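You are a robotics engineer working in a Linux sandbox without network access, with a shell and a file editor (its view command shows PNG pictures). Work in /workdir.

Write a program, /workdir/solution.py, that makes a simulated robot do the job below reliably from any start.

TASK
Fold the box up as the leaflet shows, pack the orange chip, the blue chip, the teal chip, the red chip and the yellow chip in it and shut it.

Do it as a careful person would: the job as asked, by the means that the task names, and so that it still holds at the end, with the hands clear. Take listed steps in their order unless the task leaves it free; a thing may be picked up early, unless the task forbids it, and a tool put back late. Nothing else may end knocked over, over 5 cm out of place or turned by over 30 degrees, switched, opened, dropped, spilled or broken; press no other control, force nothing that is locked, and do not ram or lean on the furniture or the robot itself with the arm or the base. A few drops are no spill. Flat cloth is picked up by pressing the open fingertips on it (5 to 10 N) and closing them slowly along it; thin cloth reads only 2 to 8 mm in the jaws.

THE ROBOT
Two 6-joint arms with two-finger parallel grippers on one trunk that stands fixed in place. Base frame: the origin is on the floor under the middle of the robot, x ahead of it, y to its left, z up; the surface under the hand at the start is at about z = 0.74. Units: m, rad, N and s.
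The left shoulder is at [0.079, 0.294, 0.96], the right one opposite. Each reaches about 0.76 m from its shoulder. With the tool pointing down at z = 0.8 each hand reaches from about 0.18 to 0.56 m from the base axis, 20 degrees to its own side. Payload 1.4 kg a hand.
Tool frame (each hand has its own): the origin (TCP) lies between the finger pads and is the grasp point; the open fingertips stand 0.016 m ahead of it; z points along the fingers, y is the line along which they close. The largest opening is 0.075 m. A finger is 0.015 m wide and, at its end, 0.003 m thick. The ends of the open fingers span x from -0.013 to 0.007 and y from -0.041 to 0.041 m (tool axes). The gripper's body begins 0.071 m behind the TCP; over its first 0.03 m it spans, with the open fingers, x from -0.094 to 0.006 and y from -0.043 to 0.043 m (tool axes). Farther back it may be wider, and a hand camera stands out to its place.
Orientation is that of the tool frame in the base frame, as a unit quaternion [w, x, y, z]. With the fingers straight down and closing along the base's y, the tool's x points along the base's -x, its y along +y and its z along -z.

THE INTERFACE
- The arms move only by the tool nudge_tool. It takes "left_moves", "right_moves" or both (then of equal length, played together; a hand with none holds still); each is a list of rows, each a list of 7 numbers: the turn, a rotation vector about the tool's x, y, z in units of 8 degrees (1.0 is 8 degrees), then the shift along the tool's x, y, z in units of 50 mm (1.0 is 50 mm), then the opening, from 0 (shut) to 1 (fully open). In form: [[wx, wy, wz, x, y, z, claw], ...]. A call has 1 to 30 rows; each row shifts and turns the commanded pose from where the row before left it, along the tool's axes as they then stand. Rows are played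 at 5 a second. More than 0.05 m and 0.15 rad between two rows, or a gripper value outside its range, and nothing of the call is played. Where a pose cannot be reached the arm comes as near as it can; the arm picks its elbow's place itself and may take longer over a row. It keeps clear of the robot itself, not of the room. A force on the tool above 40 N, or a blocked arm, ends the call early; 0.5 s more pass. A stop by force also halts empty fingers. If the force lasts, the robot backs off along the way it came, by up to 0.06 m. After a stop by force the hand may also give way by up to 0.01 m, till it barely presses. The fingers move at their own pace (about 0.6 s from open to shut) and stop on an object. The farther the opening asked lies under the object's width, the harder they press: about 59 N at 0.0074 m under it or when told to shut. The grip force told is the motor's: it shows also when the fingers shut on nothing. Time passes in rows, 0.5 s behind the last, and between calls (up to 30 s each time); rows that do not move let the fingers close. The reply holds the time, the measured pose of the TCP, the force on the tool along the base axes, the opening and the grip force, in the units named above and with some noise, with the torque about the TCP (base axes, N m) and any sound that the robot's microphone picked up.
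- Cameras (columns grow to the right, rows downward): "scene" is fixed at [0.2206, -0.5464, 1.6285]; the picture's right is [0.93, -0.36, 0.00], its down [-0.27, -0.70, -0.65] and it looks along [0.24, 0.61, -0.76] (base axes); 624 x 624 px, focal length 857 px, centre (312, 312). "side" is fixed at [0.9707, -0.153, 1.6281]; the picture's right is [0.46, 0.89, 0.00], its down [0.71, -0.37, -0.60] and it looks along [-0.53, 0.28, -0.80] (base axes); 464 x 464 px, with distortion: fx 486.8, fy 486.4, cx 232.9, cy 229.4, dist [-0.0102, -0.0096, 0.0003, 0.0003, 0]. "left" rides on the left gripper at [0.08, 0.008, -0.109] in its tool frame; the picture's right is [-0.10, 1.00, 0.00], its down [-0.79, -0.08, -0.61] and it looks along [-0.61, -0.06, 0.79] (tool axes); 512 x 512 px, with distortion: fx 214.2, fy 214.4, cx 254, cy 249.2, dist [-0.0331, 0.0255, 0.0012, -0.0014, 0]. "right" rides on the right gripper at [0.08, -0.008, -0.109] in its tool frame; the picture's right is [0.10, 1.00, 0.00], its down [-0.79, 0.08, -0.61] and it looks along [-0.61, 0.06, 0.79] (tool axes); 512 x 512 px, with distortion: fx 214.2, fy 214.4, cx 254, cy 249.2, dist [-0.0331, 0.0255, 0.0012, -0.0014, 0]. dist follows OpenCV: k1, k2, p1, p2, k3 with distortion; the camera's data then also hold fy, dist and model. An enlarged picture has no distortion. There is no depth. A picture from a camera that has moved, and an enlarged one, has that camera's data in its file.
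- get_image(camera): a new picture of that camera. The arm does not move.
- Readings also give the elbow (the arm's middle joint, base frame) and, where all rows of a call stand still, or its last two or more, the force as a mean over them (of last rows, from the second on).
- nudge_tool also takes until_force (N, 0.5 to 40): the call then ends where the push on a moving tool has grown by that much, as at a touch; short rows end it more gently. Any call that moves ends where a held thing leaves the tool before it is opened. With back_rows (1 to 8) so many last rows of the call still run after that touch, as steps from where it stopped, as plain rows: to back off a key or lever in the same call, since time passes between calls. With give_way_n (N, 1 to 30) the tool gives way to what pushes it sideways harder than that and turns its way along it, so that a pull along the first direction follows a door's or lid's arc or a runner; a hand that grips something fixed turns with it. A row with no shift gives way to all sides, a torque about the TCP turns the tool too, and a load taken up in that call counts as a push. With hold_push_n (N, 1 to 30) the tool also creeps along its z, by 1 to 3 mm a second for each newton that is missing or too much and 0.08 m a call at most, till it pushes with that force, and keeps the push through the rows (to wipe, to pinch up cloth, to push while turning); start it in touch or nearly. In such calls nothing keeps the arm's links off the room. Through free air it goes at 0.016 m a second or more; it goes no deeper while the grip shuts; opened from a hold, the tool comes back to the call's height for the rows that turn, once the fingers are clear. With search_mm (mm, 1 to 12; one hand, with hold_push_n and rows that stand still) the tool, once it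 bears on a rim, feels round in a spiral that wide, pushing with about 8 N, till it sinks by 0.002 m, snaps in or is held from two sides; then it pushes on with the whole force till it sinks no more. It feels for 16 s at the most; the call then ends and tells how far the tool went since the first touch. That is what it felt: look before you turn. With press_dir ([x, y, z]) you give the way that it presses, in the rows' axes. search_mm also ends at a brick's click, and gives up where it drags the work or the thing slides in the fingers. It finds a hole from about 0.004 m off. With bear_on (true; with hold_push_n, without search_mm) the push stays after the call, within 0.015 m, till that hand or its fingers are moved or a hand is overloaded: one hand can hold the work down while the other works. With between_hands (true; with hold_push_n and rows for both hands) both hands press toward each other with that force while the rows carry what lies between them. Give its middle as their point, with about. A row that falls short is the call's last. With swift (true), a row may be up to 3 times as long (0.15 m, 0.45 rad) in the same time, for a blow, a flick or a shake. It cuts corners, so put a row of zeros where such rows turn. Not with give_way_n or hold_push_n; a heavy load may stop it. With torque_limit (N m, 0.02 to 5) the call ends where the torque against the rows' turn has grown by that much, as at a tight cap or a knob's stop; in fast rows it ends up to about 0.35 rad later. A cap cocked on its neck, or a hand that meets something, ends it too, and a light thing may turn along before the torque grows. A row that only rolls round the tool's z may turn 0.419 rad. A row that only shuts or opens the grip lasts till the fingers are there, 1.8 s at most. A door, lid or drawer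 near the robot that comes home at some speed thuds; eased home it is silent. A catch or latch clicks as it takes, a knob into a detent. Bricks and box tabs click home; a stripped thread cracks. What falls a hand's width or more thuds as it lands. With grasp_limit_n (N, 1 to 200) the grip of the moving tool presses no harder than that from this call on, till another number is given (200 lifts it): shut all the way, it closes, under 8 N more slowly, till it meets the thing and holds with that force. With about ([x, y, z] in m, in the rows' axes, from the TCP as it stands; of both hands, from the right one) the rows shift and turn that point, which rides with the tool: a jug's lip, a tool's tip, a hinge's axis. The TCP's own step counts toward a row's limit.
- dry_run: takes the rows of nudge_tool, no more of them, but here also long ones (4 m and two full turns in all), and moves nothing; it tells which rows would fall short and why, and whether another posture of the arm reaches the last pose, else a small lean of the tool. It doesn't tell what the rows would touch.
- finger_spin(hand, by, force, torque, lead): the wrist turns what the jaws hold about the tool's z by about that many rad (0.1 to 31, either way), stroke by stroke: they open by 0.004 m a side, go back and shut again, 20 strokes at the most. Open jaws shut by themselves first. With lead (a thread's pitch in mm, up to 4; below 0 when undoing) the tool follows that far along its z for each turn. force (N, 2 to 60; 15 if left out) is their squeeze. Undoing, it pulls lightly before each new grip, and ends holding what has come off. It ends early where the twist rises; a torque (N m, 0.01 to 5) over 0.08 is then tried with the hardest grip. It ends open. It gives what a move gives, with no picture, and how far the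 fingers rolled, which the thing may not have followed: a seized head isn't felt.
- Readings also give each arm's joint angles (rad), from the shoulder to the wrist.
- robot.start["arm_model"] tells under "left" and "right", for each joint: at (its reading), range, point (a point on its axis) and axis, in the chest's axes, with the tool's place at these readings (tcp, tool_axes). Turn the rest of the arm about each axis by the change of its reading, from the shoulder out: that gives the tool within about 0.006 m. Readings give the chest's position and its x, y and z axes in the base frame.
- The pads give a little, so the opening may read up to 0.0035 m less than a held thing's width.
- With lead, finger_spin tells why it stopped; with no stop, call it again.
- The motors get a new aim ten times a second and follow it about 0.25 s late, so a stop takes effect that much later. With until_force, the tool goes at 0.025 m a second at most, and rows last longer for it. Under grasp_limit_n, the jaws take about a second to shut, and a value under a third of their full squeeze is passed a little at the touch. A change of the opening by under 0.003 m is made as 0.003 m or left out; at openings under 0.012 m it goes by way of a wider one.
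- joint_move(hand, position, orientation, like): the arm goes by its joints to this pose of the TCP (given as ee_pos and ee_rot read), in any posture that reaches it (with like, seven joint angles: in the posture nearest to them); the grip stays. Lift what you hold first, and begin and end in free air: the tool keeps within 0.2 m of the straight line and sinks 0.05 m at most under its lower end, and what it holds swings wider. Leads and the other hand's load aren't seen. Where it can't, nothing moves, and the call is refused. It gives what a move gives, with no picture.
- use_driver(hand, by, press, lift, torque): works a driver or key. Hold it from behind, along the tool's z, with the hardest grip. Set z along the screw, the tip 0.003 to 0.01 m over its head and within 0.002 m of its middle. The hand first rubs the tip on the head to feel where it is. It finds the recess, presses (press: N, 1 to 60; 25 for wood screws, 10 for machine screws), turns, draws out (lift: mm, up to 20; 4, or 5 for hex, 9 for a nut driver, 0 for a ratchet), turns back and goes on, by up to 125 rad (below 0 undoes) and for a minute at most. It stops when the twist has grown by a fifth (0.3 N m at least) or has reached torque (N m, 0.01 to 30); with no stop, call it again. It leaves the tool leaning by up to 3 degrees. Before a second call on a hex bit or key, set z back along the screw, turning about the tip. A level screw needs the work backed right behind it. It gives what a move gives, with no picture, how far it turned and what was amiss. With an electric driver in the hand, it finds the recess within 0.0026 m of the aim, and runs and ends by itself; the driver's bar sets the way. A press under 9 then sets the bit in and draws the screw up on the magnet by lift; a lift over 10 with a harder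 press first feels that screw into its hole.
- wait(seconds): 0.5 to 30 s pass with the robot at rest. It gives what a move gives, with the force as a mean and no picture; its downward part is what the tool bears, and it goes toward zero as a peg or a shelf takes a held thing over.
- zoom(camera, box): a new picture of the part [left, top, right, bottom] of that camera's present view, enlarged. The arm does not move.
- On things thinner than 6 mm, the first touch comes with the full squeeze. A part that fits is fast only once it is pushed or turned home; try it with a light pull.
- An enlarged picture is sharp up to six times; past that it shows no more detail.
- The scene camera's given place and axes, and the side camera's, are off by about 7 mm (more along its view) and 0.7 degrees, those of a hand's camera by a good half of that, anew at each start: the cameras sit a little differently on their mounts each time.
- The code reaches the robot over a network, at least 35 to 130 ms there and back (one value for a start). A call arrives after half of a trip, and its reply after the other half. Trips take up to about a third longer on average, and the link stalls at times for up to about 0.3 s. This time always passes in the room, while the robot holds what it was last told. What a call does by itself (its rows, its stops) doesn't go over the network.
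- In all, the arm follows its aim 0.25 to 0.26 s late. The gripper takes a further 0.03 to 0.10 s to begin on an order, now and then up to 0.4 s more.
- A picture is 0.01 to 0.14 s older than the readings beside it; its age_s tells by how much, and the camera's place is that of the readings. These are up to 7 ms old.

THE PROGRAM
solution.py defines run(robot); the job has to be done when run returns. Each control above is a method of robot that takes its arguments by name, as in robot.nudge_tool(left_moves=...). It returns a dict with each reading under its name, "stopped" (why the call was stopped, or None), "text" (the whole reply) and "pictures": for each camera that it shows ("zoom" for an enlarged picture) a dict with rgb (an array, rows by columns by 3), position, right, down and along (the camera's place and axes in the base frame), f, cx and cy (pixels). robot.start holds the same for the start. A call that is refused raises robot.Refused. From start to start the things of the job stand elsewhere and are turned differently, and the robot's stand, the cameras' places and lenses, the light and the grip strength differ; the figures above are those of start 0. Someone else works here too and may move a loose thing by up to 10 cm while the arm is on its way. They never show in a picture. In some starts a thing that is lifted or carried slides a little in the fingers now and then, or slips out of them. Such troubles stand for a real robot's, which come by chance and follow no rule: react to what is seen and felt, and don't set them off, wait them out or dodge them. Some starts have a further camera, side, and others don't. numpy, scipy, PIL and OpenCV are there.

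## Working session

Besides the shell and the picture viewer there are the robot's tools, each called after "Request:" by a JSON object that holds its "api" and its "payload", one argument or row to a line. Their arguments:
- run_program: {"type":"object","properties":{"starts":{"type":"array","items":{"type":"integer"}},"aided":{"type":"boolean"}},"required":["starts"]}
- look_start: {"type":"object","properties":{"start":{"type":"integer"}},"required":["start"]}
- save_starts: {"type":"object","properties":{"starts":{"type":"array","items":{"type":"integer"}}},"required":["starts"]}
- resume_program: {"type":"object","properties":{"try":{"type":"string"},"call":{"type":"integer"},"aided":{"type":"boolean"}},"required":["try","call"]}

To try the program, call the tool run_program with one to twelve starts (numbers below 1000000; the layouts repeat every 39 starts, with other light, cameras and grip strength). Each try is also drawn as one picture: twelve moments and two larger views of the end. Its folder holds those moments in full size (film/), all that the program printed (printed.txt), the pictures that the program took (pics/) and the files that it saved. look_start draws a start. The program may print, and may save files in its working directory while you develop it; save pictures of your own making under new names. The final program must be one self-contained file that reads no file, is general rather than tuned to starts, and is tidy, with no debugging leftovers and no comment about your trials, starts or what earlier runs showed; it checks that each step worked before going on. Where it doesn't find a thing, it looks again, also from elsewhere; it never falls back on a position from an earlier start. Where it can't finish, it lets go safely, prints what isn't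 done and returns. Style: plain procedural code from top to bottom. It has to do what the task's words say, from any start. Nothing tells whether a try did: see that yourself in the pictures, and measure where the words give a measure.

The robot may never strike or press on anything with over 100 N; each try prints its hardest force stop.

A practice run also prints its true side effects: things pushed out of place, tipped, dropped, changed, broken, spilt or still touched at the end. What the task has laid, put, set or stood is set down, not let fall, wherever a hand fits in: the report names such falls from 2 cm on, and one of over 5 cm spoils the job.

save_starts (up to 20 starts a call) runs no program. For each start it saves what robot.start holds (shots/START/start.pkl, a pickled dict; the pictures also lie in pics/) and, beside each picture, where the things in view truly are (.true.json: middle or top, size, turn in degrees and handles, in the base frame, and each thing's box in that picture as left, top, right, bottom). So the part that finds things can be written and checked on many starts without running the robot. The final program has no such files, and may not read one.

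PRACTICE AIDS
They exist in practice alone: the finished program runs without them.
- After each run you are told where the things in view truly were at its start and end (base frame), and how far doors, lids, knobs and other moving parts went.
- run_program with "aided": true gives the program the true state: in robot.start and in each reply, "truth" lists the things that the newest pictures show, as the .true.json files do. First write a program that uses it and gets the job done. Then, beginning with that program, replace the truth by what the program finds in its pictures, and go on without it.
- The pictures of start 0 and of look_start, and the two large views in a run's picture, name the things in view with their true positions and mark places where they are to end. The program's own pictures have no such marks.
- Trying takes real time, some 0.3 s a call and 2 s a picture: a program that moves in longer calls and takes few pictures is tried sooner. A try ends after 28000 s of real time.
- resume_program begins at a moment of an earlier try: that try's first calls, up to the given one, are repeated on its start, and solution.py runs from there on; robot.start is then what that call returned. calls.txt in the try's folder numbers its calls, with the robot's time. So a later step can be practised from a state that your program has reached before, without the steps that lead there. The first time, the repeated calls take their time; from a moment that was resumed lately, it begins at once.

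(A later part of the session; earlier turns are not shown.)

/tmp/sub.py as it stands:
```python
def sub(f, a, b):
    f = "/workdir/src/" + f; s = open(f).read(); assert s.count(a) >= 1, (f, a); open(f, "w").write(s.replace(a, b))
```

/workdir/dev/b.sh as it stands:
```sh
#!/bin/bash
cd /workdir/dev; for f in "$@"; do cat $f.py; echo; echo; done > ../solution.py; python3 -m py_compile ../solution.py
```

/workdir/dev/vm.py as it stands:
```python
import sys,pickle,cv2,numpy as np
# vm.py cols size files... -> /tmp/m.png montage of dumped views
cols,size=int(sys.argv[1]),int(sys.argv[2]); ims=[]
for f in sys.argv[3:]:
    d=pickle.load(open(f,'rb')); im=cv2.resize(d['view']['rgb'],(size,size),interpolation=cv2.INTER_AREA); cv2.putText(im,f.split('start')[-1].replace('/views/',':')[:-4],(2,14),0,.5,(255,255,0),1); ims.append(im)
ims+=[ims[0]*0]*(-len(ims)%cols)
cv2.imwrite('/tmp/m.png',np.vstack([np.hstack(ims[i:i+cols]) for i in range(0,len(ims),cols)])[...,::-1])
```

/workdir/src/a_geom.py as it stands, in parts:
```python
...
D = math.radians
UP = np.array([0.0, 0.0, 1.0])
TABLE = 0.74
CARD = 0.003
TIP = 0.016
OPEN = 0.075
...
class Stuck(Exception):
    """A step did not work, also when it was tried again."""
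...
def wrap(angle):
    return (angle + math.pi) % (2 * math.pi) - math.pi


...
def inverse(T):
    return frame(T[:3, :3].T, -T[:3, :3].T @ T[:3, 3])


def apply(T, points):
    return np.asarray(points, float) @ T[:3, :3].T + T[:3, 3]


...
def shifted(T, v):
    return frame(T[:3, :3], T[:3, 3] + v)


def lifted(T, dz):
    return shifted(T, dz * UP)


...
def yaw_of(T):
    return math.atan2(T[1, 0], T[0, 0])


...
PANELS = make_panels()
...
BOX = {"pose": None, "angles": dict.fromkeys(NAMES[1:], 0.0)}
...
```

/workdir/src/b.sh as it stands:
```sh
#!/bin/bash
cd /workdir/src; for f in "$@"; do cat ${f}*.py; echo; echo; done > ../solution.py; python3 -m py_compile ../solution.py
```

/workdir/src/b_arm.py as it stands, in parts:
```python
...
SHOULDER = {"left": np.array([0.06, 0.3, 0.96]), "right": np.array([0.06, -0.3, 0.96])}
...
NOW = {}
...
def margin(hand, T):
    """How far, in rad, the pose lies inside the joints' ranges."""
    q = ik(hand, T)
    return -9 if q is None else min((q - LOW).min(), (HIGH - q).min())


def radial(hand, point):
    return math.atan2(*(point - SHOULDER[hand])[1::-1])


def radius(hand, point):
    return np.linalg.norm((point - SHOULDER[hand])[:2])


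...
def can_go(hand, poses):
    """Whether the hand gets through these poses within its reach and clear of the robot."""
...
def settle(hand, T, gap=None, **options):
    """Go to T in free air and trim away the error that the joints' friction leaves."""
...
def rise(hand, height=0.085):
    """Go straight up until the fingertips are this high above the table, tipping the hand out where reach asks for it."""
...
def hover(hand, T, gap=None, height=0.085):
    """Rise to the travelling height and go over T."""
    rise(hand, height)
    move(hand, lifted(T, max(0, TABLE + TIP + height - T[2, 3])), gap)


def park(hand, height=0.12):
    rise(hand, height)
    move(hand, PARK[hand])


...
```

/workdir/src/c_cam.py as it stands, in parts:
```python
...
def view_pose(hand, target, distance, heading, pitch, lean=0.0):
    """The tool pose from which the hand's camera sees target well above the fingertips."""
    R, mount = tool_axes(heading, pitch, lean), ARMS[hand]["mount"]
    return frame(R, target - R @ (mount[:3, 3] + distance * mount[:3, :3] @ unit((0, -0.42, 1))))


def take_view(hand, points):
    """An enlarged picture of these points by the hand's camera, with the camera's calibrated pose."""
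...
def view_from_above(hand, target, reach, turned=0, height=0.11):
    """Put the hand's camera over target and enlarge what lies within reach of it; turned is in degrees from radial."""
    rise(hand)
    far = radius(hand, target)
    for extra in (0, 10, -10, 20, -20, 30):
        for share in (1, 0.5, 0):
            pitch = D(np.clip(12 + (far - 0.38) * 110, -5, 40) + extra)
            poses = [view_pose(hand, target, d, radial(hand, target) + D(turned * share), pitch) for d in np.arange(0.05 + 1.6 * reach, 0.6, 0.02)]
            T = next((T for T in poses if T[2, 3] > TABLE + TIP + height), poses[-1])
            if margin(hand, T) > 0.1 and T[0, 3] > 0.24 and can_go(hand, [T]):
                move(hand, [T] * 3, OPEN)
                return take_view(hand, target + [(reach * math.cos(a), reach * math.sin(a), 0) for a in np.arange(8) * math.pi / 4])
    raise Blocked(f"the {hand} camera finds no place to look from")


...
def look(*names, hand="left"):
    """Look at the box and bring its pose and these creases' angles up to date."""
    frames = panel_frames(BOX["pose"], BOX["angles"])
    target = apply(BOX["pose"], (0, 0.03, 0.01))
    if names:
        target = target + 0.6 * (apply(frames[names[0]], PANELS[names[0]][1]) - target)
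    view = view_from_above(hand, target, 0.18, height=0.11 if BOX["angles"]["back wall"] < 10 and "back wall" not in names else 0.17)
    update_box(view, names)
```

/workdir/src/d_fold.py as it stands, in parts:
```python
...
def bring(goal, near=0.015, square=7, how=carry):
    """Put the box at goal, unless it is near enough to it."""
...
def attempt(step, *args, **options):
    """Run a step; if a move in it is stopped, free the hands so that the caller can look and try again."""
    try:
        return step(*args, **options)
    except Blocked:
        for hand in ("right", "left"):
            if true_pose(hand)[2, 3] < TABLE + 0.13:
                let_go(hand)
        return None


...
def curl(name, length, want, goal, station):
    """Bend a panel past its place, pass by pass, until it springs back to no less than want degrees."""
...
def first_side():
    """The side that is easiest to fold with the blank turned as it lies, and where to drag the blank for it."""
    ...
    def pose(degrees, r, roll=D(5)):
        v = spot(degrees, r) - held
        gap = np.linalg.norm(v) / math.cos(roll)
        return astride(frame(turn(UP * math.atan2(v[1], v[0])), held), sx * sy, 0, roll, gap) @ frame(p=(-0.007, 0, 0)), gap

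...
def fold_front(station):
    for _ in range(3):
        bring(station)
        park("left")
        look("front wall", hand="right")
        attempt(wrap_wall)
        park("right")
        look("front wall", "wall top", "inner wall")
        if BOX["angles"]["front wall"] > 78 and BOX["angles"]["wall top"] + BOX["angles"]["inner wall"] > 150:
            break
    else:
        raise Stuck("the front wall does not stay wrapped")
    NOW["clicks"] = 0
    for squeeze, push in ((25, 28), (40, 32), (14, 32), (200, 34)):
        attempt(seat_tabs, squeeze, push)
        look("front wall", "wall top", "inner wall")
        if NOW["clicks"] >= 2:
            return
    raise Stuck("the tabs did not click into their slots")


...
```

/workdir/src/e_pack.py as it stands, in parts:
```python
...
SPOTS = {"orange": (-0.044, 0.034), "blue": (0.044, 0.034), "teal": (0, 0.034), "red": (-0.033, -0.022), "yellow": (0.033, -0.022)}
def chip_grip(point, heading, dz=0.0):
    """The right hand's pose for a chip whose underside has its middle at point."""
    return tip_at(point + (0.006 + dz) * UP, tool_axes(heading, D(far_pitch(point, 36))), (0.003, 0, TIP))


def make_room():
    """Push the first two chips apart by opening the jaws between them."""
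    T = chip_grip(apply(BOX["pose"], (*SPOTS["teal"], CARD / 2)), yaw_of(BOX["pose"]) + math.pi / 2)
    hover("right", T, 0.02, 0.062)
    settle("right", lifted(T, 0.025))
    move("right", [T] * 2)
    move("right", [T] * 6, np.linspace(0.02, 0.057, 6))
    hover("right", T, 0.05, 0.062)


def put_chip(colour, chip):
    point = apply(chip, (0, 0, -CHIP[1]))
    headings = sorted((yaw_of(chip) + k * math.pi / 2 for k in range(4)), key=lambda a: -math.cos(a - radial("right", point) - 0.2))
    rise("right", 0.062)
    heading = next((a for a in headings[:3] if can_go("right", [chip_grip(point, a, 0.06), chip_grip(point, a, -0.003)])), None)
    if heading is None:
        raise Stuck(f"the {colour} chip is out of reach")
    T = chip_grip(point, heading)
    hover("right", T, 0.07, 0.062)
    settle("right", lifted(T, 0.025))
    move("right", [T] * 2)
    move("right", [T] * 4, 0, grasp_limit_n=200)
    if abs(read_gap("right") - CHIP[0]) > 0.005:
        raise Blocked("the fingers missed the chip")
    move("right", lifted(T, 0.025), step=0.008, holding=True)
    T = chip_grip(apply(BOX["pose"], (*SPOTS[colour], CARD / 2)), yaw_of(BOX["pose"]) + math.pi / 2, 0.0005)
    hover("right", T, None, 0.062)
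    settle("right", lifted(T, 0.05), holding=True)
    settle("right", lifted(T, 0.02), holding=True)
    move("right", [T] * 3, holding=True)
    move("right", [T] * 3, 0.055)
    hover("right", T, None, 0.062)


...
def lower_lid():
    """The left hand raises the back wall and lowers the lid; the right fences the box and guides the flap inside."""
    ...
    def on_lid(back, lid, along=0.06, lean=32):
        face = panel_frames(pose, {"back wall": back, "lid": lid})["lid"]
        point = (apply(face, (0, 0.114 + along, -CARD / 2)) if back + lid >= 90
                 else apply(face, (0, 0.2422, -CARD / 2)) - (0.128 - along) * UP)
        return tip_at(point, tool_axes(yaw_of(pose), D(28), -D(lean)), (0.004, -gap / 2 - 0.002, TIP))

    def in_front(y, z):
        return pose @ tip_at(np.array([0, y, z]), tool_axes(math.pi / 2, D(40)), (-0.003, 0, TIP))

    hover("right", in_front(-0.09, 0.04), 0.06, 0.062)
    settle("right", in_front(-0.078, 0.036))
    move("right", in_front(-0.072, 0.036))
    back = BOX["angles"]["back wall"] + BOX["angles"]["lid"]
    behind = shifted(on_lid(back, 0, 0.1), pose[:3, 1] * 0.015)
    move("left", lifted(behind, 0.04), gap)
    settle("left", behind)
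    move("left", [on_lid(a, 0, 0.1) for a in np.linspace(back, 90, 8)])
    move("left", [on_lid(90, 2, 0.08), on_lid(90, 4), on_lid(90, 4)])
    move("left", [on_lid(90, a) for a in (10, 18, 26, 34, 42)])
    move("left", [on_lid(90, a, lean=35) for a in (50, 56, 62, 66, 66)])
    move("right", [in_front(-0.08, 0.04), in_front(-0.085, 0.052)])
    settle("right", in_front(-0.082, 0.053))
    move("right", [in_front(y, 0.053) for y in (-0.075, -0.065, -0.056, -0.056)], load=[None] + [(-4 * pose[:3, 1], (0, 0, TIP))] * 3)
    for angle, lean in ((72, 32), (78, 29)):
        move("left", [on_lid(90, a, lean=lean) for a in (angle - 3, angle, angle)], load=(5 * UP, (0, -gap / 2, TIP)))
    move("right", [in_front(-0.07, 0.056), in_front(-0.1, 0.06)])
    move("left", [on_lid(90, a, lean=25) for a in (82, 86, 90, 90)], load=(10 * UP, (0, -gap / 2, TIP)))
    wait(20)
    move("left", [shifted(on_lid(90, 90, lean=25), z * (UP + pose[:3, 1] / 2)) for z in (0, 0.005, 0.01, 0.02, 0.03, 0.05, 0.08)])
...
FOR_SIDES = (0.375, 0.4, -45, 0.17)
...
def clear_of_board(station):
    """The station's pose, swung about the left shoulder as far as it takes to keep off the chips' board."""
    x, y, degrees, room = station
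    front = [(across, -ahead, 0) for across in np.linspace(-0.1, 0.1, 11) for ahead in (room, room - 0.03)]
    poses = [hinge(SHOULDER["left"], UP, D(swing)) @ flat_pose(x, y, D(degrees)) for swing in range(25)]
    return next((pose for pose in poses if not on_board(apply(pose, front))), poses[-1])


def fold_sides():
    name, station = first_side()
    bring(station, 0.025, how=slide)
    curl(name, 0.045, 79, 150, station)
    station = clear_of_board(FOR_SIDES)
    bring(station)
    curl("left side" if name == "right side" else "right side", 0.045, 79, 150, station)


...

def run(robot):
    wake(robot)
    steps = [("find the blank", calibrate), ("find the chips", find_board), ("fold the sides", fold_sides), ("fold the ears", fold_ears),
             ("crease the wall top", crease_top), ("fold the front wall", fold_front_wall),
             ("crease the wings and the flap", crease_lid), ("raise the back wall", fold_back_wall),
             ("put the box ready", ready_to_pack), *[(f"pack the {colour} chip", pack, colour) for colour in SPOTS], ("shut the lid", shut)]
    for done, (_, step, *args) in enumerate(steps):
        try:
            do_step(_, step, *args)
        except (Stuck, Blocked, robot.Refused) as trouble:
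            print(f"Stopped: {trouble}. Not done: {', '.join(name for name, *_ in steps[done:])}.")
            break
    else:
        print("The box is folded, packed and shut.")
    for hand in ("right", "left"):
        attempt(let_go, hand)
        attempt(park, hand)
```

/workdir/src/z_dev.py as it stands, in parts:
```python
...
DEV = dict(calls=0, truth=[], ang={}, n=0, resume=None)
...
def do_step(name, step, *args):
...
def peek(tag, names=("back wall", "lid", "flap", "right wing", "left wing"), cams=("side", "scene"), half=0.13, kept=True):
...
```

```bash
cd /workdir; python3 dev/vm.py 7 220 $(ls runs/088_start29/views/*.pkl | sed -n '1~3p' | head -42); cp /tmp/m.png /tmp/m1.png; python3 - <<'E'
import pickle,glob
for f in sorted(glob.glob('/workdir/runs/088_start29/views/*.pkl'))[28:]:
    d=pickle.load(open(f,'rb')); print(f[-8:-4],d['kind'],d['view']['hand'][0],round(d['view']['f']),d.get('names',d.get('colour','')), end=' | ')
print(d['view'].keys()); print(d['truth'])
E
```

```text
0092 cal l 215  | 0095 cal l 277  | 0100 board r 384  | 0113 look l 401 () | 0122 look l 401 () | 0134 look l 404 ('left side',) | 0144 look l 401 ('left side',) | 0156 look l 404 ('left side',) | 0171 look l 401 ('left side',) | 0182 look l 395 () | 0193 look l 407 ('right side',) | 0204 look l 414 ('right side',) | 0215 look l 414 ('right side',) | 0228 look l 417 ('right side',) | 0243 look l 411 ('right side',) | 0255 look l 401 ('right back ear',) | 0267 look l 395 ('right back ear',) | 0280 look l 396 ('left back ear',) | 0292 look l 384 ('left back ear',) | 0302 look l 433 () | 0314 look l 396 ('right front ear',) | 0326 look l 395 ('right front ear',) | 0338 look l 407 ('left front ear',) | 0350 look l 404 ('left front ear',) | 0360 look l 408 ('right side',) | 0368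 look l 414 ('left side',) | 0380 look l 396 ('wall top',) | 0392 look l 395 ('wall top',) | 0404 look l 396 ('wall top',) | 0415 look l 398 ('wall top',) | 0426 look l 396 ('wall top',) | 0436 look l 420 () | 0446 look l 395 ('wall top',) | 0457 look l 393 ('wall top',) | 0467 look l 393 ('wall top',) | 0477 look l 423 () | 0487 look l 393 ('wall top',) | 0500 look l 390 ('wall top',) | 0513 look l 395 ('wall top',) | 0523 look l 407 () | 0528 look r 390 ('front wall',) | 0588 look l 395 ('front wall', 'wall top', 'inner wall') | 0599 look l 398 ('front wall', 'wall top', 'inner wall') | 0610 look l 414 ('right wing',) | 0622 look l 417 ('right wing',) | 0634 look l 414 ('right wing',) | 0646 look l 414 ('right wing',) | 0657 look l 410 ('right wing',) | 0669 look l 414 ('right wing',) | 0682 look l 417 ('right wing',) | 0694 look l 417 ('right wing',) | 0706 look l 417 ('right wing',) | 0718 look l 420 ('right wing',) | 0728 look l 410 () | 0740 look l 410 ('left wing',) | 0752 look l 414 ('left wing',) | 0764 look l 414 ('left wing',) | 0776 look l 410 ('left wing',) | 0789 look l 414 ('left wing',) | 0802 look l 410 ('left wing',) | 0812 look l 404 () | 0824 look l 401 ('flap',) | 0835 look l 395 ('flap',) | 0847 look l 401 ('flap',) | 0861 look l 407 ('flap',) | 0873 look l 414 ('back wall', 'lid') | 0883 look l 395 () | 0888 look r 414 () | 0891 chip r 536 orange | 0910 look r 390 () | 0913 chip r 547 blue | 0931 look r 401 () | 0942 chip r 526 teal | 0960 look r 393 () | 0963 chip r 564 red | 0981 look r 390 () | 0984 chip r 558 yellow | 1002 look r 387 () | 1028 look r 433 ('back wall', 'lid') | 1053 look r 423 ('back wall', 'lid') | 1081 look r 423 ('back wall', 'lid') | dict_keys(['position', 'right', 'down', 'along', 'f', 'cx', 'cy', 'age_s', 'rgb', 'hand', 'joints',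 'pose', 'mount'])
[{'name': 'box', 'centre': [0.373, 0.173, 0.741], 'size': [0.193, 0.138, 0.003], 'yaw': -25.0, 'tilt': 0, 'foot_top_z': [0.74, 0.743]}, {'name': 'orange chip', 'centre': [0.334, 0.231, 0.751], 'size': [0.05, 0.05, 0.016], 'yaw': -119.0, 'tilt': 0, 'foot_top_z': [0.743, 0.759]}, {'name': 'box inside', 'top': [0.374, 0.174, 0.743], 'size': [0.166, 0.101], 'yaw': -25.0}, {'name': 'blue chip', 'centre': [0.442, 0.179, 0.751], 'size': [0.05, 0.05, 0.016], 'yaw': -24.0, 'tilt': 0, 'foot_top_z': [0.743, 0.759]}, {'name': 'teal chip', 'centre': [0.389, 0.203, 0.751], 'size': [0.05, 0.05, 0.016], 'yaw': -25.0, 'tilt': 0, 'foot_top_z': [0.743, 0.759]}, {'name': 'red chip', 'centre': [0.334, 0.165, 0.751], 'size': [0.05, 0.05, 0.016], 'yaw': -25.0, 'tilt': 0, 'foot_top_z': [0.743, 0.759]}, {'name': 'yellow chip', 'centre': [0.394, 0.137, 0.751], 'size': [0.05, 0.05, 0.016], 'yaw': -25.0, 'tilt': 0, 'foot_top_z': [0.743, 0.759]}, {'name': 'box wall top', 'centre': [0.345, 0.113, 0.787], 'moves': 'turns', 'axis': [-0.91, 0.42, 0.0], 'pivot': [0.343, 0.11, 0.786], 'now': 81.9, 'shut_open': [90.0, 0.0]}, {'name': 'box front wall', 'centre': [0.343, 0.11, 0.764], 'moves': 'turns', 'axis': [-0.91, 0.42, 0.0], 'pivot': [0.343, 0.11, 0.741], 'now': 89.4, 'shut_open': [90.0, 0.0]}, {'name': 'box inner wall', 'centre': [0.346, 0.116, 0.765], 'handles': [[0.347, 0.117, 0.751]], 'moves': 'turns', 'axis': [-0.91, 0.42, 0.0], 'pivot': [0.346, 0.116, 0.788], 'now': 97.1, 'shut_open': [90.0, 0.0]}, {'name': 'box left front ear', 'centre': [0.283, 0.142, 0.765], 'handles': [[0.303, 0.132, 0.756]], 'moves': 'turns', 'axis': [-0.02, 0.01, 1.0], 'pivot': [0.257, 0.154, 0.765], 'now': 89.6, 'shut_open': [90.0, 0.0]}, {'name': 'box right front ear', 'centre': [0.407, 0.084, 0.765], 'handles':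 [[0.386, 0.093, 0.761]], 'moves': 'turns', 'axis': [-0.02, 0.01, -1.0], 'pivot': [0.433, 0.072, 0.765], 'now': 89.6, 'shut_open': [90.0, 0.0]}, {'name': 'box left side', 'centre': [0.285, 0.214, 0.764], 'moves': 'turns', 'axis': [0.42, 0.91, 0.0], 'pivot': [0.285, 0.214, 0.741], 'now': 88.8, 'shut_open': [90.0, 0.0]}, {'name': 'box right side', 'centre': [0.461, 0.131, 0.764], 'moves': 'turns', 'axis': [-0.42, -0.91, 0.0], 'pivot': [0.46, 0.132, 0.741], 'now': 88.9, 'shut_open': [90.0, 0.0]}, {'name': 'box left lid wing', 'centre': [0.341, 0.323, 0.823], 'handles': [[0.338, 0.316, 0.837]], 'moves': 'turns', 'axis': [0.17, 0.35, 0.92], 'pivot': [0.348, 0.336, 0.814], 'now': 88.6, 'shut_open': [90.0, 0.0]}, {'name': 'box lid flap', 'centre': [0.437, 0.309, 0.887], 'handles': [[0.434, 0.303, 0.896]], 'moves': 'turns', 'axis': [0.91, -0.42, 0.0], 'pivot': [0.442, 0.319, 0.873], 'now': 60.2, 'shut_open': [90.0, 0.0]}]
```

View /tmp/m1.png

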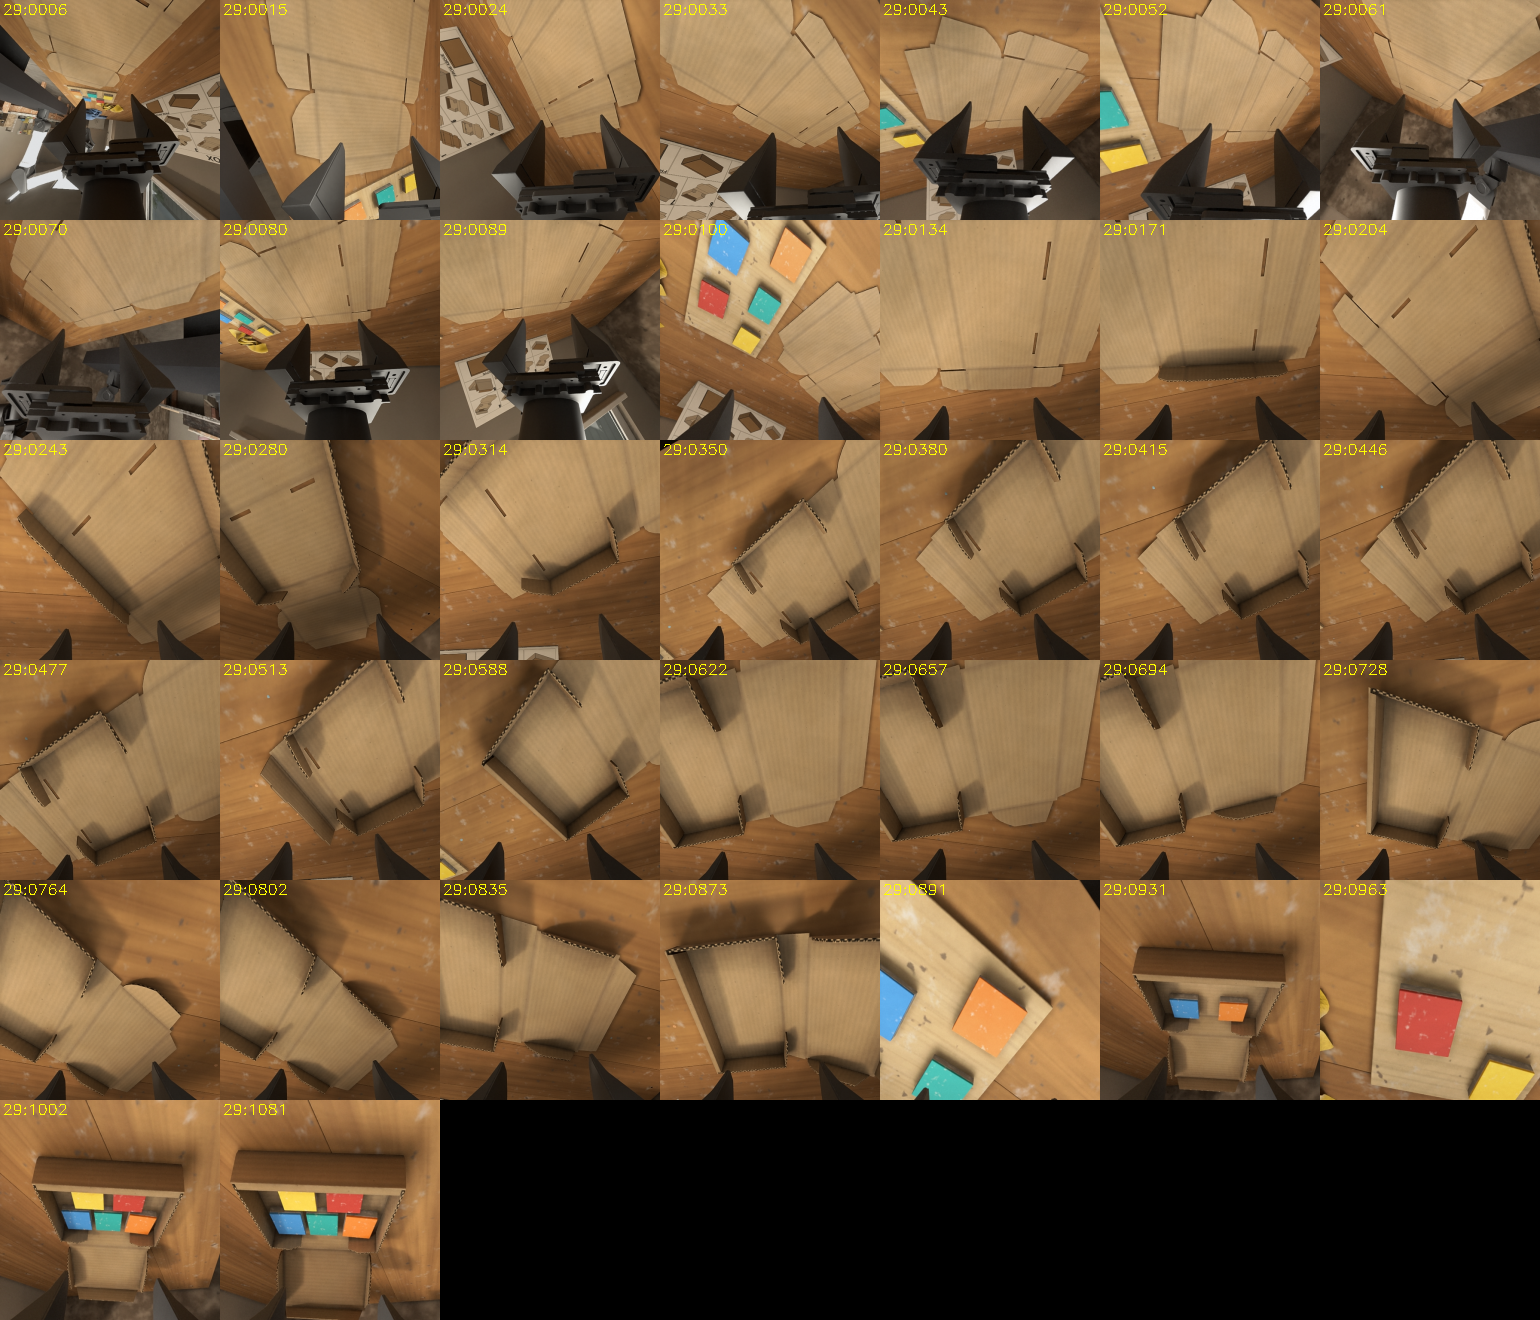

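```bash
cd /workdir; python3 dev/vm.py 3 512 runs/088_start29/views/{0171,0350,0513,0694,0873,1002}.pkl; cp /tmp/m.png /tmp/m1.png;  python3 dev/vm.py 6 256 $(for r in 088_start0 088_start23 088_start38 079_start9 079_start35 079_start4; do ls runs/$r/views/*.pkl | sed -n '36p;42p;60p;68p'; done); cp /tmp/m.png /tmp/m2.png
```

```text
(no output)
```

View /tmp/m1.png

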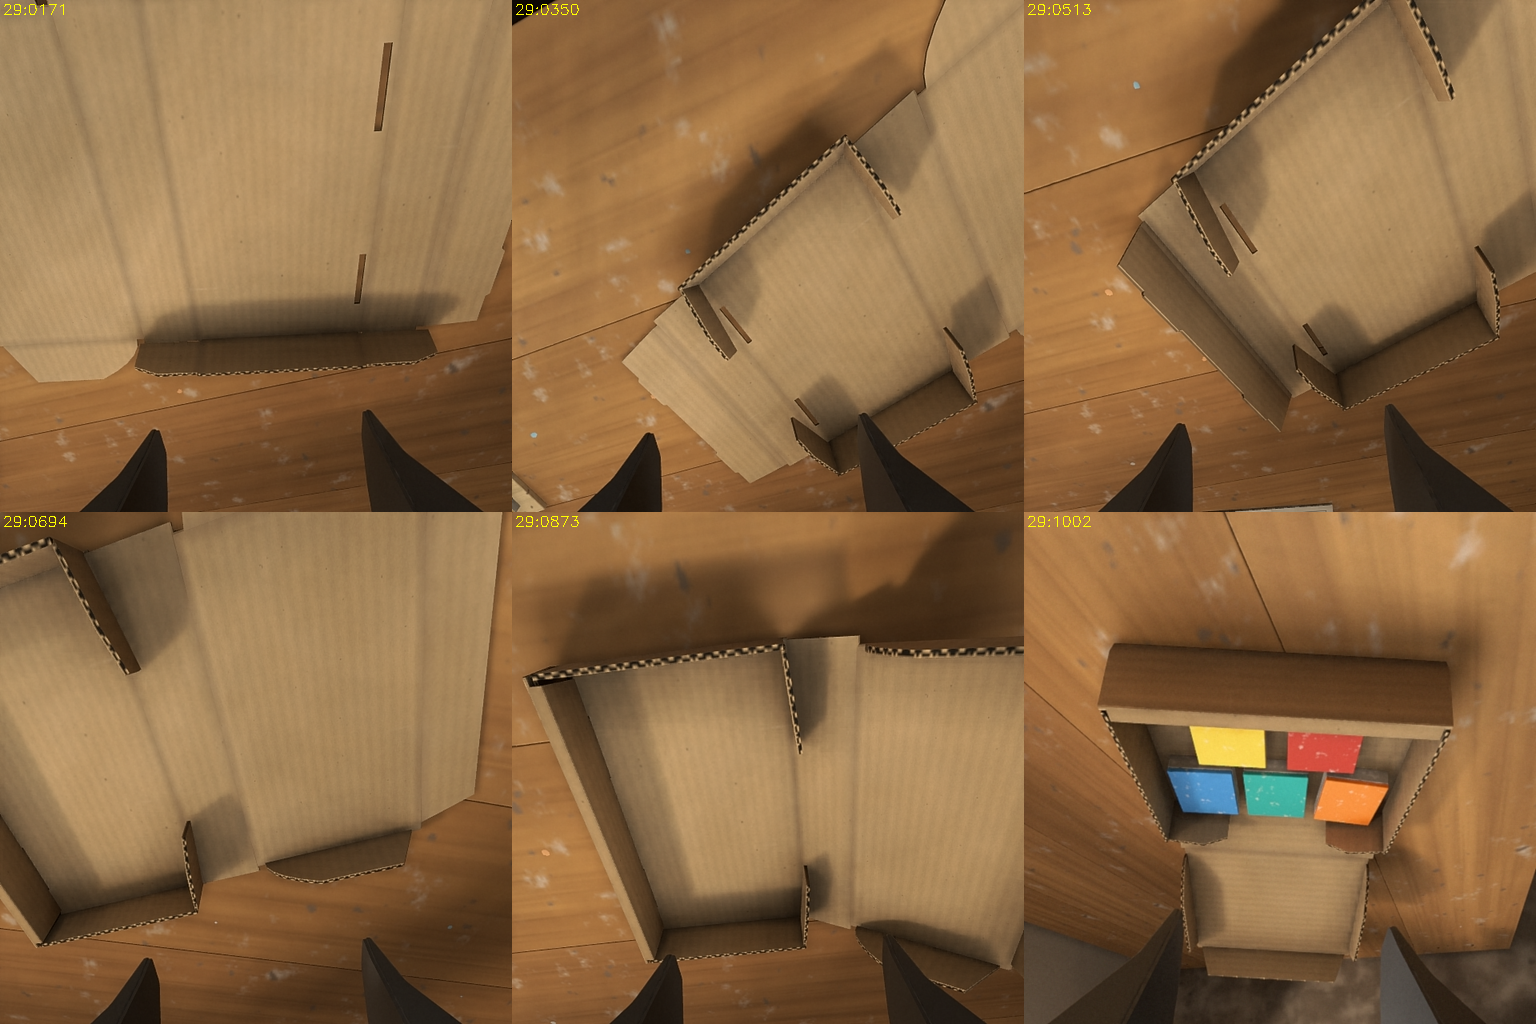

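View /tmp/m2.png

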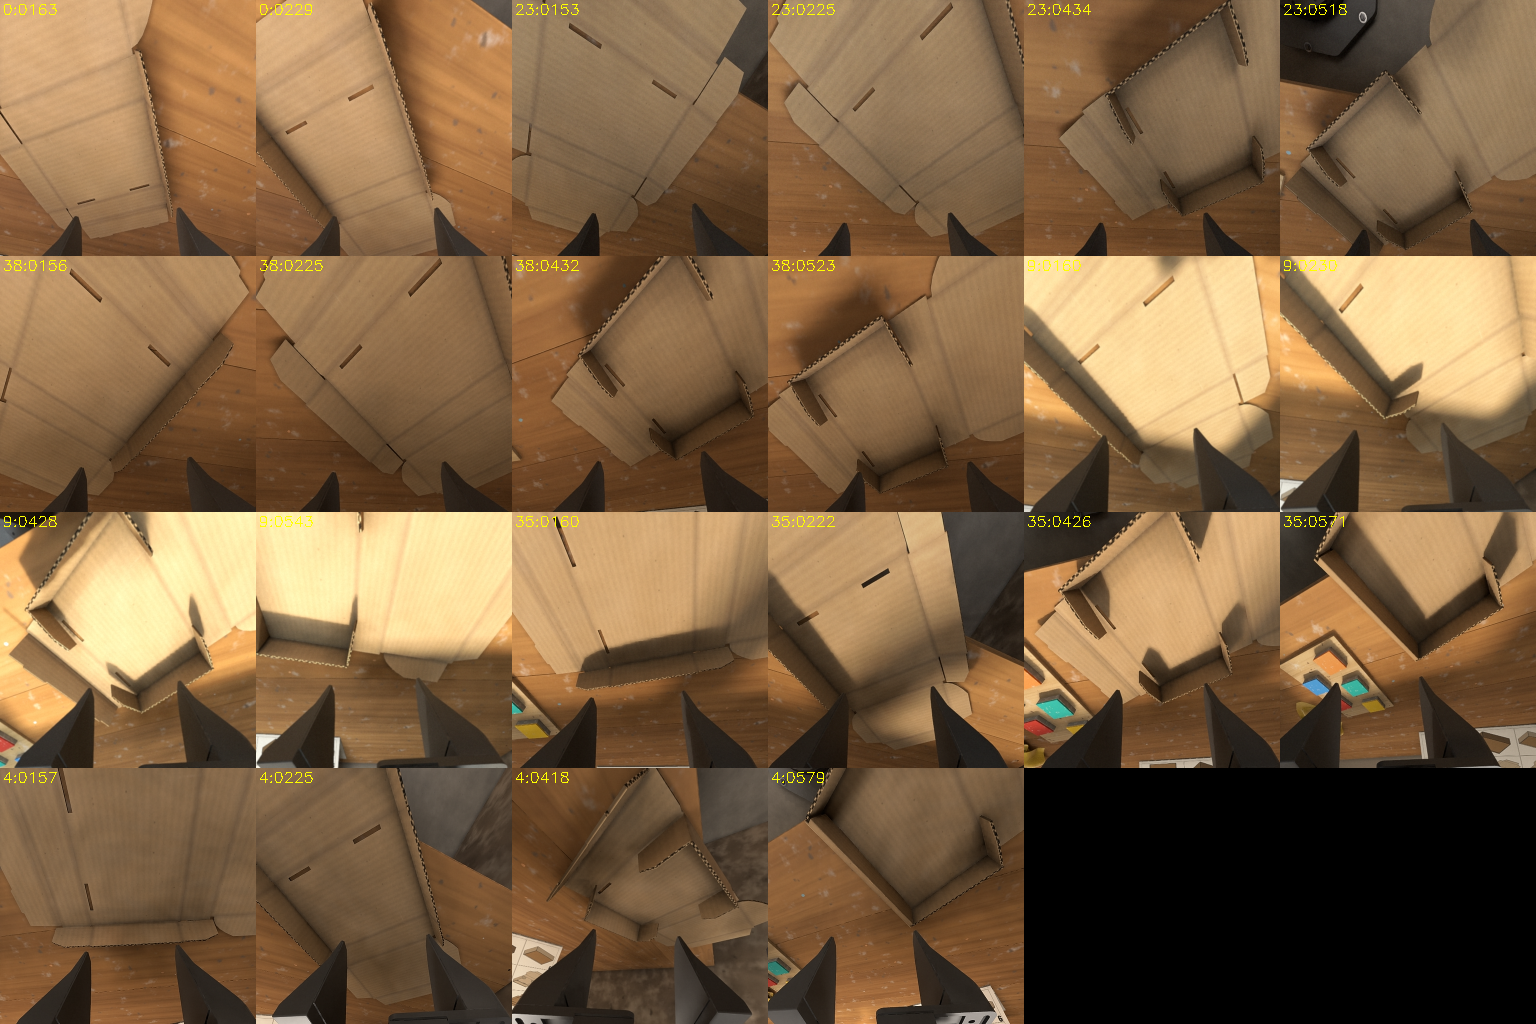

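```bash
cd /workdir; cat /tmp/sub.py; python3 - <<'E'
import pickle,numpy as np
for s in range(0,39,2):
    d=pickle.load(open(f'/workdir/shots/{s}/start.pkl','rb')); p=d['pictures']['scene']
    print(s,np.round(p['position'],2),np.round(p['along'],2),round(p['f']),len(p['rgb']),'dist' in p,'side' in d['pictures'], end=' | ' if s%4==0 else '\n')
E
grep -h "^==" runs/088_start29/log.txt runs/088_start38/log.txt runs/088_start23/log.txt | cut -c1-90
```

```text
def sub(f, a, b):
    f = "/workdir/src/" + f; s = open(f).read(); assert s.count(a) >= 1, (f, a); open(f, "w").write(s.replace(a, b))
0 [ 0.22 -0.55  1.63] [ 0.24  0.61 -0.76] 857 624 False True | 2 [0.9  0.49 1.5 ] [-0.53 -0.44 -0.72] 636 624 False True
4 [ 0.6  -0.68  1.52] [-0.14  0.7  -0.7 ] 534 624 False True | 6 [ 1.05 -0.75  1.9 ] [-0.36  0.58 -0.73] 857 624 False True
8 [ 1.01 -0.16  1.48] [-0.6   0.29 -0.74] 654 624 False True | 10 [0.16 0.63 1.53] [ 0.24 -0.53 -0.81] 536 624 False True
12 [0.86 0.24 1.6 ] [-0.52 -0.2  -0.83] 613 624 False True | 14 [0.14 0.74 1.46] [ 0.34 -0.59 -0.74] 646 624 False True
16 [ 0.66 -0.64  1.43] [-0.2   0.7  -0.68] 583 624 False True | 18 [ 0.79 -0.44  1.49] [-0.35  0.57 -0.74] 596 624 False True
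20 [ 0.24 -0.55  1.68] [ 0.19  0.48 -0.86] 562 624 False True | 22 [-0.03 -1.67  2.04] [ 0.27  0.78 -0.56] 857 624 False True
24 [ 0.24 -0.68  1.64] [ 0.18  0.55 -0.81] 550 624 False True | 26 [0.95 0.53 1.59] [-0.42 -0.39 -0.82] 572 624 False True
28 [0.13 0.68 1.56] [ 0.41 -0.47 -0.78] 668 624 False True | 30 [0.93 0.33 1.59] [-0.51 -0.28 -0.81] 632 624 False True
32 [ 0.91 -0.56  1.42] [-0.35  0.7  -0.62] 690 624 False True | 34 [0.09 0.73 1.46] [ 0.42 -0.58 -0.7 ] 748 624 False True
36 [0.82 0.64 1.36] [-0.49 -0.62 -0.61] 618 624 False True | 38 [0.18 0.7  1.64] [ 0.22 -0.54 -0.81] 477 624 False True
== find the blank @call 0 t=None level 0.0 0.0
== find the chips @call 97 t=94.0 level 0.0 0.0
== fold the sides @call 101 t=100.5 level 0.0 0.0
== fold the ears @call 243 t=384.5 level -0.5 0.0
== crease the wall top @call 368 t=631.6 level 0.0 0.0
== fold the front wall @call 513 t=882.0 level -0.6 0.0
== crease the wings and the flap @call 599 t=1002.4 level -0.6 -1.8
== raise the back wall @call 861 t=1536.2 level -0.3 -1.8
== put the box ready @call 873 t=1569.6 level -0.3 -1.8
== pack the orange chip @call 888 t=1594.1 level -0.3 -1.8
== pack the blue chip @call 910 t=1618.5 level -0.3 -1.8
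== pack the teal chip @call 931 t=1643.7 level -0.3 -1.8
== pack the red chip @call 960 t=1677.4 level -0.3 -1.8
== pack the yellow chip @call 981 t=1701.8 level -0.3 -1.8
== shut the lid @call 1002 t=1723.9 level -0.3 -1.8
== find the blank @call 0 t=None level 0.0 0.0
== find the chips @call 96 t=103.4 level 0.0 0.0
== fold the sides @call 100 t=109.7 level 0.0 0.0
== fold the ears @call 253 t=414.5 level 0.3 0.0
== crease the wall top @call 375 t=665.5 level -0.9 0.0
== find the blank @call 0 t=None level 0.0 0.0
== find the chips @call 96 t=93.6 level 0.0 0.0
== fold the sides @call 100 t=100.3 level 0.0 0.0
== fold the ears @call 263 t=394.7 level -1.9 0.0
== crease the wall top @call 389 t=644.8 level -1.2 0.0
== fold the front wall @call 508 t=844.9 level -1.3 0.0
```

```bash
cd /workdir; cat > /tmp/e.py <<'E'
exec(open('/tmp/sub.py').read())
sub('c_cam.py', '''    rise(hand)
    far = radius(hand, target)
    for extra in (0, 10, -10, 20, -20, 30):
        for share in (1, 0.5, 0):
            pitch = D(np.clip(12 + (far - 0.38) * 110, -5, 40) + extra)
            poses = [view_pose(hand, target, d, radial(hand, target) + D(turned * share), pitch) for d in np.arange(0.05 + 1.6 * reach, 0.6, 0.02)]
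            T = next((T for T in poses if T[2, 3] > TABLE + TIP + height), poses[-1])
            if margin(hand, T) > 0.1 and T[0, 3] > 0.24 and can_go(hand, [T]):
                move(hand, [T] * 3, OPEN)
                return take_view(hand, target + [(reach * math.cos(a), reach * math.sin(a), 0) for a in np.arange(8) * math.pi / 4])
''', '''    rise(hand)
    for share in (1, 0.7, 0.4, 0):
        for extra in (0, 10, -10, 20, -20, 30):
            out, swing = D(np.clip((radius(hand, target) - 0.38) * 110, -17, 28) + extra), turned * share
            poses = [view_pose(hand, target, d, radial(hand, target) + swing, D(12) + out * math.cos(swing), -out * math.sin(swing))
                     for d in np.arange(0.05 + 1.6 * reach, 0.7, 0.02)]
            T = next((T for T in poses if T[2, 3] > TABLE + TIP + height), poses[-1])
            if margin(hand, T) > 0.1 and T[0, 3] > 0.24 and T[1, 3] * np.sign(SHOULDER[hand][1]) > -0.12 and can_go(hand, [T]):
                move(hand, [T] * 3, OPEN)
                return take_view(hand, target + [(1.15 * reach * math.cos(a), 1.15 * reach * math.sin(a), 0) for a in np.arange(8) * math.pi / 4])
''')
sub('c_cam.py','turned is in degrees from radial','turned is from the radial')
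sub('c_cam.py', '''    target = apply(BOX["pose"], (0, 0.03, 0.01))
    if names:
        target = target + 0.6 * (apply(frames[names[0]], PANELS[names[0]][1]) - target)
    view = view_from_above(hand, target, 0.18, height=0.11 if BOX["angles"]["back wall"] < 10 and "back wall" not in names else 0.17)
''', '''    target, along = apply(BOX["pose"], (0, 0.03, 0.01)), BOX["pose"][:3, 0]
    if names:
        target = target + 0.6 * (apply(frames[names[0]], PANELS[names[0]][1]) - target)
        along = along if "ear" in names[0] else frames[names[0]][:3, :3] @ PANELS[names[0]][2]
    turned = wrap(2 * (math.atan2(along[1], along[0]) - radial(hand, target))) / 2 if hand == "left" else 0
    view = view_from_above(hand, target, 0.19, turned, 0.11 if BOX["angles"]["back wall"] < 10 and "back wall" not in names else 0.17)
''')
sub('d_fold.py', '''    for _ in range(3):
        bring(station)
        park("left")
        look("front wall", hand="right")
        attempt(wrap_wall)
        park("right")
        look("front wall", "wall top", "inner wall")
        if BOX["angles"]["front wall"] > 78 and BOX["angles"]["wall top"] + BOX["angles"]["inner wall"] > 150:
            break
    else:
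        raise Stuck("the front wall does not stay wrapped")
    NOW["clicks"] = 0
''', '''    for tries in range(4):
        if BOX["angles"]["front wall"] > 78 and BOX["angles"]["wall top"] + BOX["angles"]["inner wall"] > 150:
            break
        if tries == 3:
            raise Stuck("the front wall does not stay wrapped")
        bring(station)
        park("left")
        look("front wall", hand="right")
        NOW["clicks"] = 0
        attempt(wrap_wall)
        park("right")
        look("front wall", "wall top", "inner wall")
''')
sub('e_pack.py', '''    back = BOX["angles"]["back wall"] + BOX["angles"]["lid"]
    behind = shifted(on_lid(back, 0, 0.1), pose[:3, 1] * 0.015)
    move("left", lifted(behind, 0.04), gap)
    settle("left", behind)
    move("left", [on_lid(a, 0, 0.1) for a in np.linspace(back, 90, 8)])
    move("left", [on_lid(90, 2, 0.08), on_lid(90, 4), on_lid(90, 4)])
    move("left", [on_lid(90, a) for a in (10, 18, 26, 34, 42)])
    move("left", [on_lid(90, a, lean=35) for a in (50, 56, 62, 66, 66)])
''', '''    back, lid = BOX["angles"]["back wall"], BOX["angles"]["lid"]
    back, lid, along = (back + lid, 0, 0.1) if lid < 15 else (back, min(lid, 60), 0.06)
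    behind = shifted(on_lid(back, lid, along), (pose[:3, 1] + UP * (lid > 0)) * 0.015)
    move("left", lifted(behind, 0.04), gap)
    settle("left", behind)
    move("left", [on_lid(a, lid, along) for a in np.linspace(back, 90, 8)])
    if not lid:
        move("left", [on_lid(90, 2, 0.08), on_lid(90, 4), on_lid(90, 4)])
    move("left", [on_lid(90, a, lean=32 if a < 50 else 35) for a in (10, 18, 26, 34, 42, 50, 56, 62, 66, 66) if a > lid])
''')
sub('e_pack.py', '''    name, station = first_side()
    bring(station, 0.025, how=slide)
    curl(name, 0.045, 79, 150, station)
    station = clear_of_board(FOR_SIDES)
    bring(station)
    curl("left side" if name == "right side" else "right side", 0.045, 79, 150, station)
''', '''    if max(BOX["angles"]["left side"], BOX["angles"]["right side"]) < 76:
        name, station = first_side()
        bring(station, 0.025, how=slide)
        curl(name, 0.045, 79, 150, station)
    station = clear_of_board(FOR_SIDES)
    bring(station)
    curl(min(("left side", "right side"), key=BOX["angles"].get), 0.045, 79, 150, station)
''')
sub('e_pack.py', '''def run(robot):''', '''def persist(step, *args):
    """Run a step; where a move between its checked parts is stopped, clear the hands and take the step up again."""
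    for _ in range(3):
        try:
            return step(*args)
        except Blocked:
            clear_hands()
    return step(*args)


def clear_hands():
    for hand in ("right", "left"):
        attempt(let_go, hand)
        attempt(park, hand, 0.16)


def run(robot):''')
sub('e_pack.py','do_step(_, step, *args)','do_step(_, persist, step, *args)')
sub('e_pack.py','''    for hand in ("right", "left"):
        attempt(let_go, hand)
        attempt(park, hand)
''','''    clear_hands()
''')
sub('e_pack.py','''    move("right", lifted(T, 0.025), step=0.008, holding=True)
    T = chip_grip(apply(BOX["pose"], (*SPOTS[colour], CARD / 2)), yaw_of(BOX["pose"]) + math.pi / 2, 0.0005)
    hover("right", T, None, 0.062)
    settle("right", lifted(T, 0.05), holding=True)
''','''    inside = in_box(point)
    move("right", lifted(T, TABLE + (0.054 if inside else 0.036) - point[2]), step=0.008, holding=True)
    # The chip travels low, and rises only to cross the front wall.
    T = chip_grip(apply(BOX["pose"], (*SPOTS[colour], CARD / 2)), yaw_of(BOX["pose"]) + math.pi / 2, 0.0005)
    if not inside:
        ahead = shifted(T, BOX["pose"][:3, 1] * (-0.125 - SPOTS[colour][1]))
        move("right", lifted(ahead, 0.033), holding=True)
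        settle("right", lifted(ahead, 0.051), holding=True)
    settle("right", lifted(T, 0.05), holding=True)
''')
sub('e_pack.py','''def make_room():''','''def in_box(point, border=0.0):
    x, y, _ = apply(inverse(BOX["pose"]), point)
    return abs(x) < 0.095 - border and abs(y) < 0.064 - border


def make_room():''')
E
python3 /tmp/e.py; cat > src/x1.py <<'E'
_move = move
def move(hand, *a, **k):
    try: return _move(hand, *a, **k)
    finally:
        f = sys._getframe(1)
        if f.f_code.co_name == "lower_lid" and DEV.get("shown", 0) < 26 and f.f_lineno - lower_lid.__code__.co_firstlineno > 23: peek(f.f_lineno - lower_lid.__code__.co_firstlineno)
_lower_lid = lower_lid
E
cd src; ./b.sh a_ b_ c_cam d_ e_ y_truth z_ x1; grep -n "" e_pack.py | sed -n '/def lower_lid/,/^.*def shut/p'
```

```text
69:def lower_lid():
70:    """The left hand raises the back wall and lowers the lid; the right fences the box and guides the flap inside."""
71:    pose, gap = BOX["pose"], 0.07
72:
73:    def on_lid(back, lid, along=0.06, lean=32):
74:        face = panel_frames(pose, {"back wall": back, "lid": lid})["lid"]
75:        point = (apply(face, (0, 0.114 + along, -CARD / 2)) if back + lid >= 90
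76:                 else apply(face, (0, 0.2422, -CARD / 2)) - (0.128 - along) * UP)
77:        return tip_at(point, tool_axes(yaw_of(pose), D(28), -D(lean)), (0.004, -gap / 2 - 0.002, TIP))
78:
79:    def in_front(y, z):
80:        return pose @ tip_at(np.array([0, y, z]), tool_axes(math.pi / 2, D(40)), (-0.003, 0, TIP))
81:
82:    hover("right", in_front(-0.09, 0.04), 0.06, 0.062)
83:    settle("right", in_front(-0.078, 0.036))
84:    move("right", in_front(-0.072, 0.036))
85:    back, lid = BOX["angles"]["back wall"], BOX["angles"]["lid"]
86:    back, lid, along = (back + lid, 0, 0.1) if lid < 15 else (back, min(lid, 60), 0.06)
87:    behind = shifted(on_lid(back, lid, along), (pose[:3, 1] + UP * (lid > 0)) * 0.015)
88:    move("left", lifted(behind, 0.04), gap)
89:    settle("left", behind)
90:    move("left", [on_lid(a, lid, along) for a in np.linspace(back, 90, 8)])
91:    if not lid:
92:        move("left", [on_lid(90, 2, 0.08), on_lid(90, 4), on_lid(90, 4)])
93:    move("left", [on_lid(90, a, lean=32 if a < 50 else 35) for a in (10, 18, 26, 34, 42, 50, 56, 62, 66, 66) if a > lid])
94:    move("right", [in_front(-0.08, 0.04), in_front(-0.085, 0.052)])
95:    settle("right", in_front(-0.082, 0.053))
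96:    move("right", [in_front(y, 0.053) for y in (-0.075, -0.065, -0.056, -0.056)], load=[None] + [(-4 * pose[:3, 1], (0, 0, TIP))] * 3)
97:    for angle, lean in ((72, 32), (78, 29)):
98:        move("left", [on_lid(90, a, lean=lean) for a in (angle - 3, angle, angle)], load=(5 * UP, (0, -gap / 2, TIP)))
99:    move("right", [in_front(-0.07, 0.056), in_front(-0.1, 0.06)])
100:    move("left", [on_lid(90, a, lean=25) for a in (82, 86, 90, 90)], load=(10 * UP, (0, -gap / 2, TIP)))
101:    wait(20)
102:    move("left", [shifted(on_lid(90, 90, lean=25), z * (UP + pose[:3, 1] / 2)) for z in (0, 0.005, 0.01, 0.02, 0.03, 0.05, 0.08)])
103:
104:
105:def shut():
```

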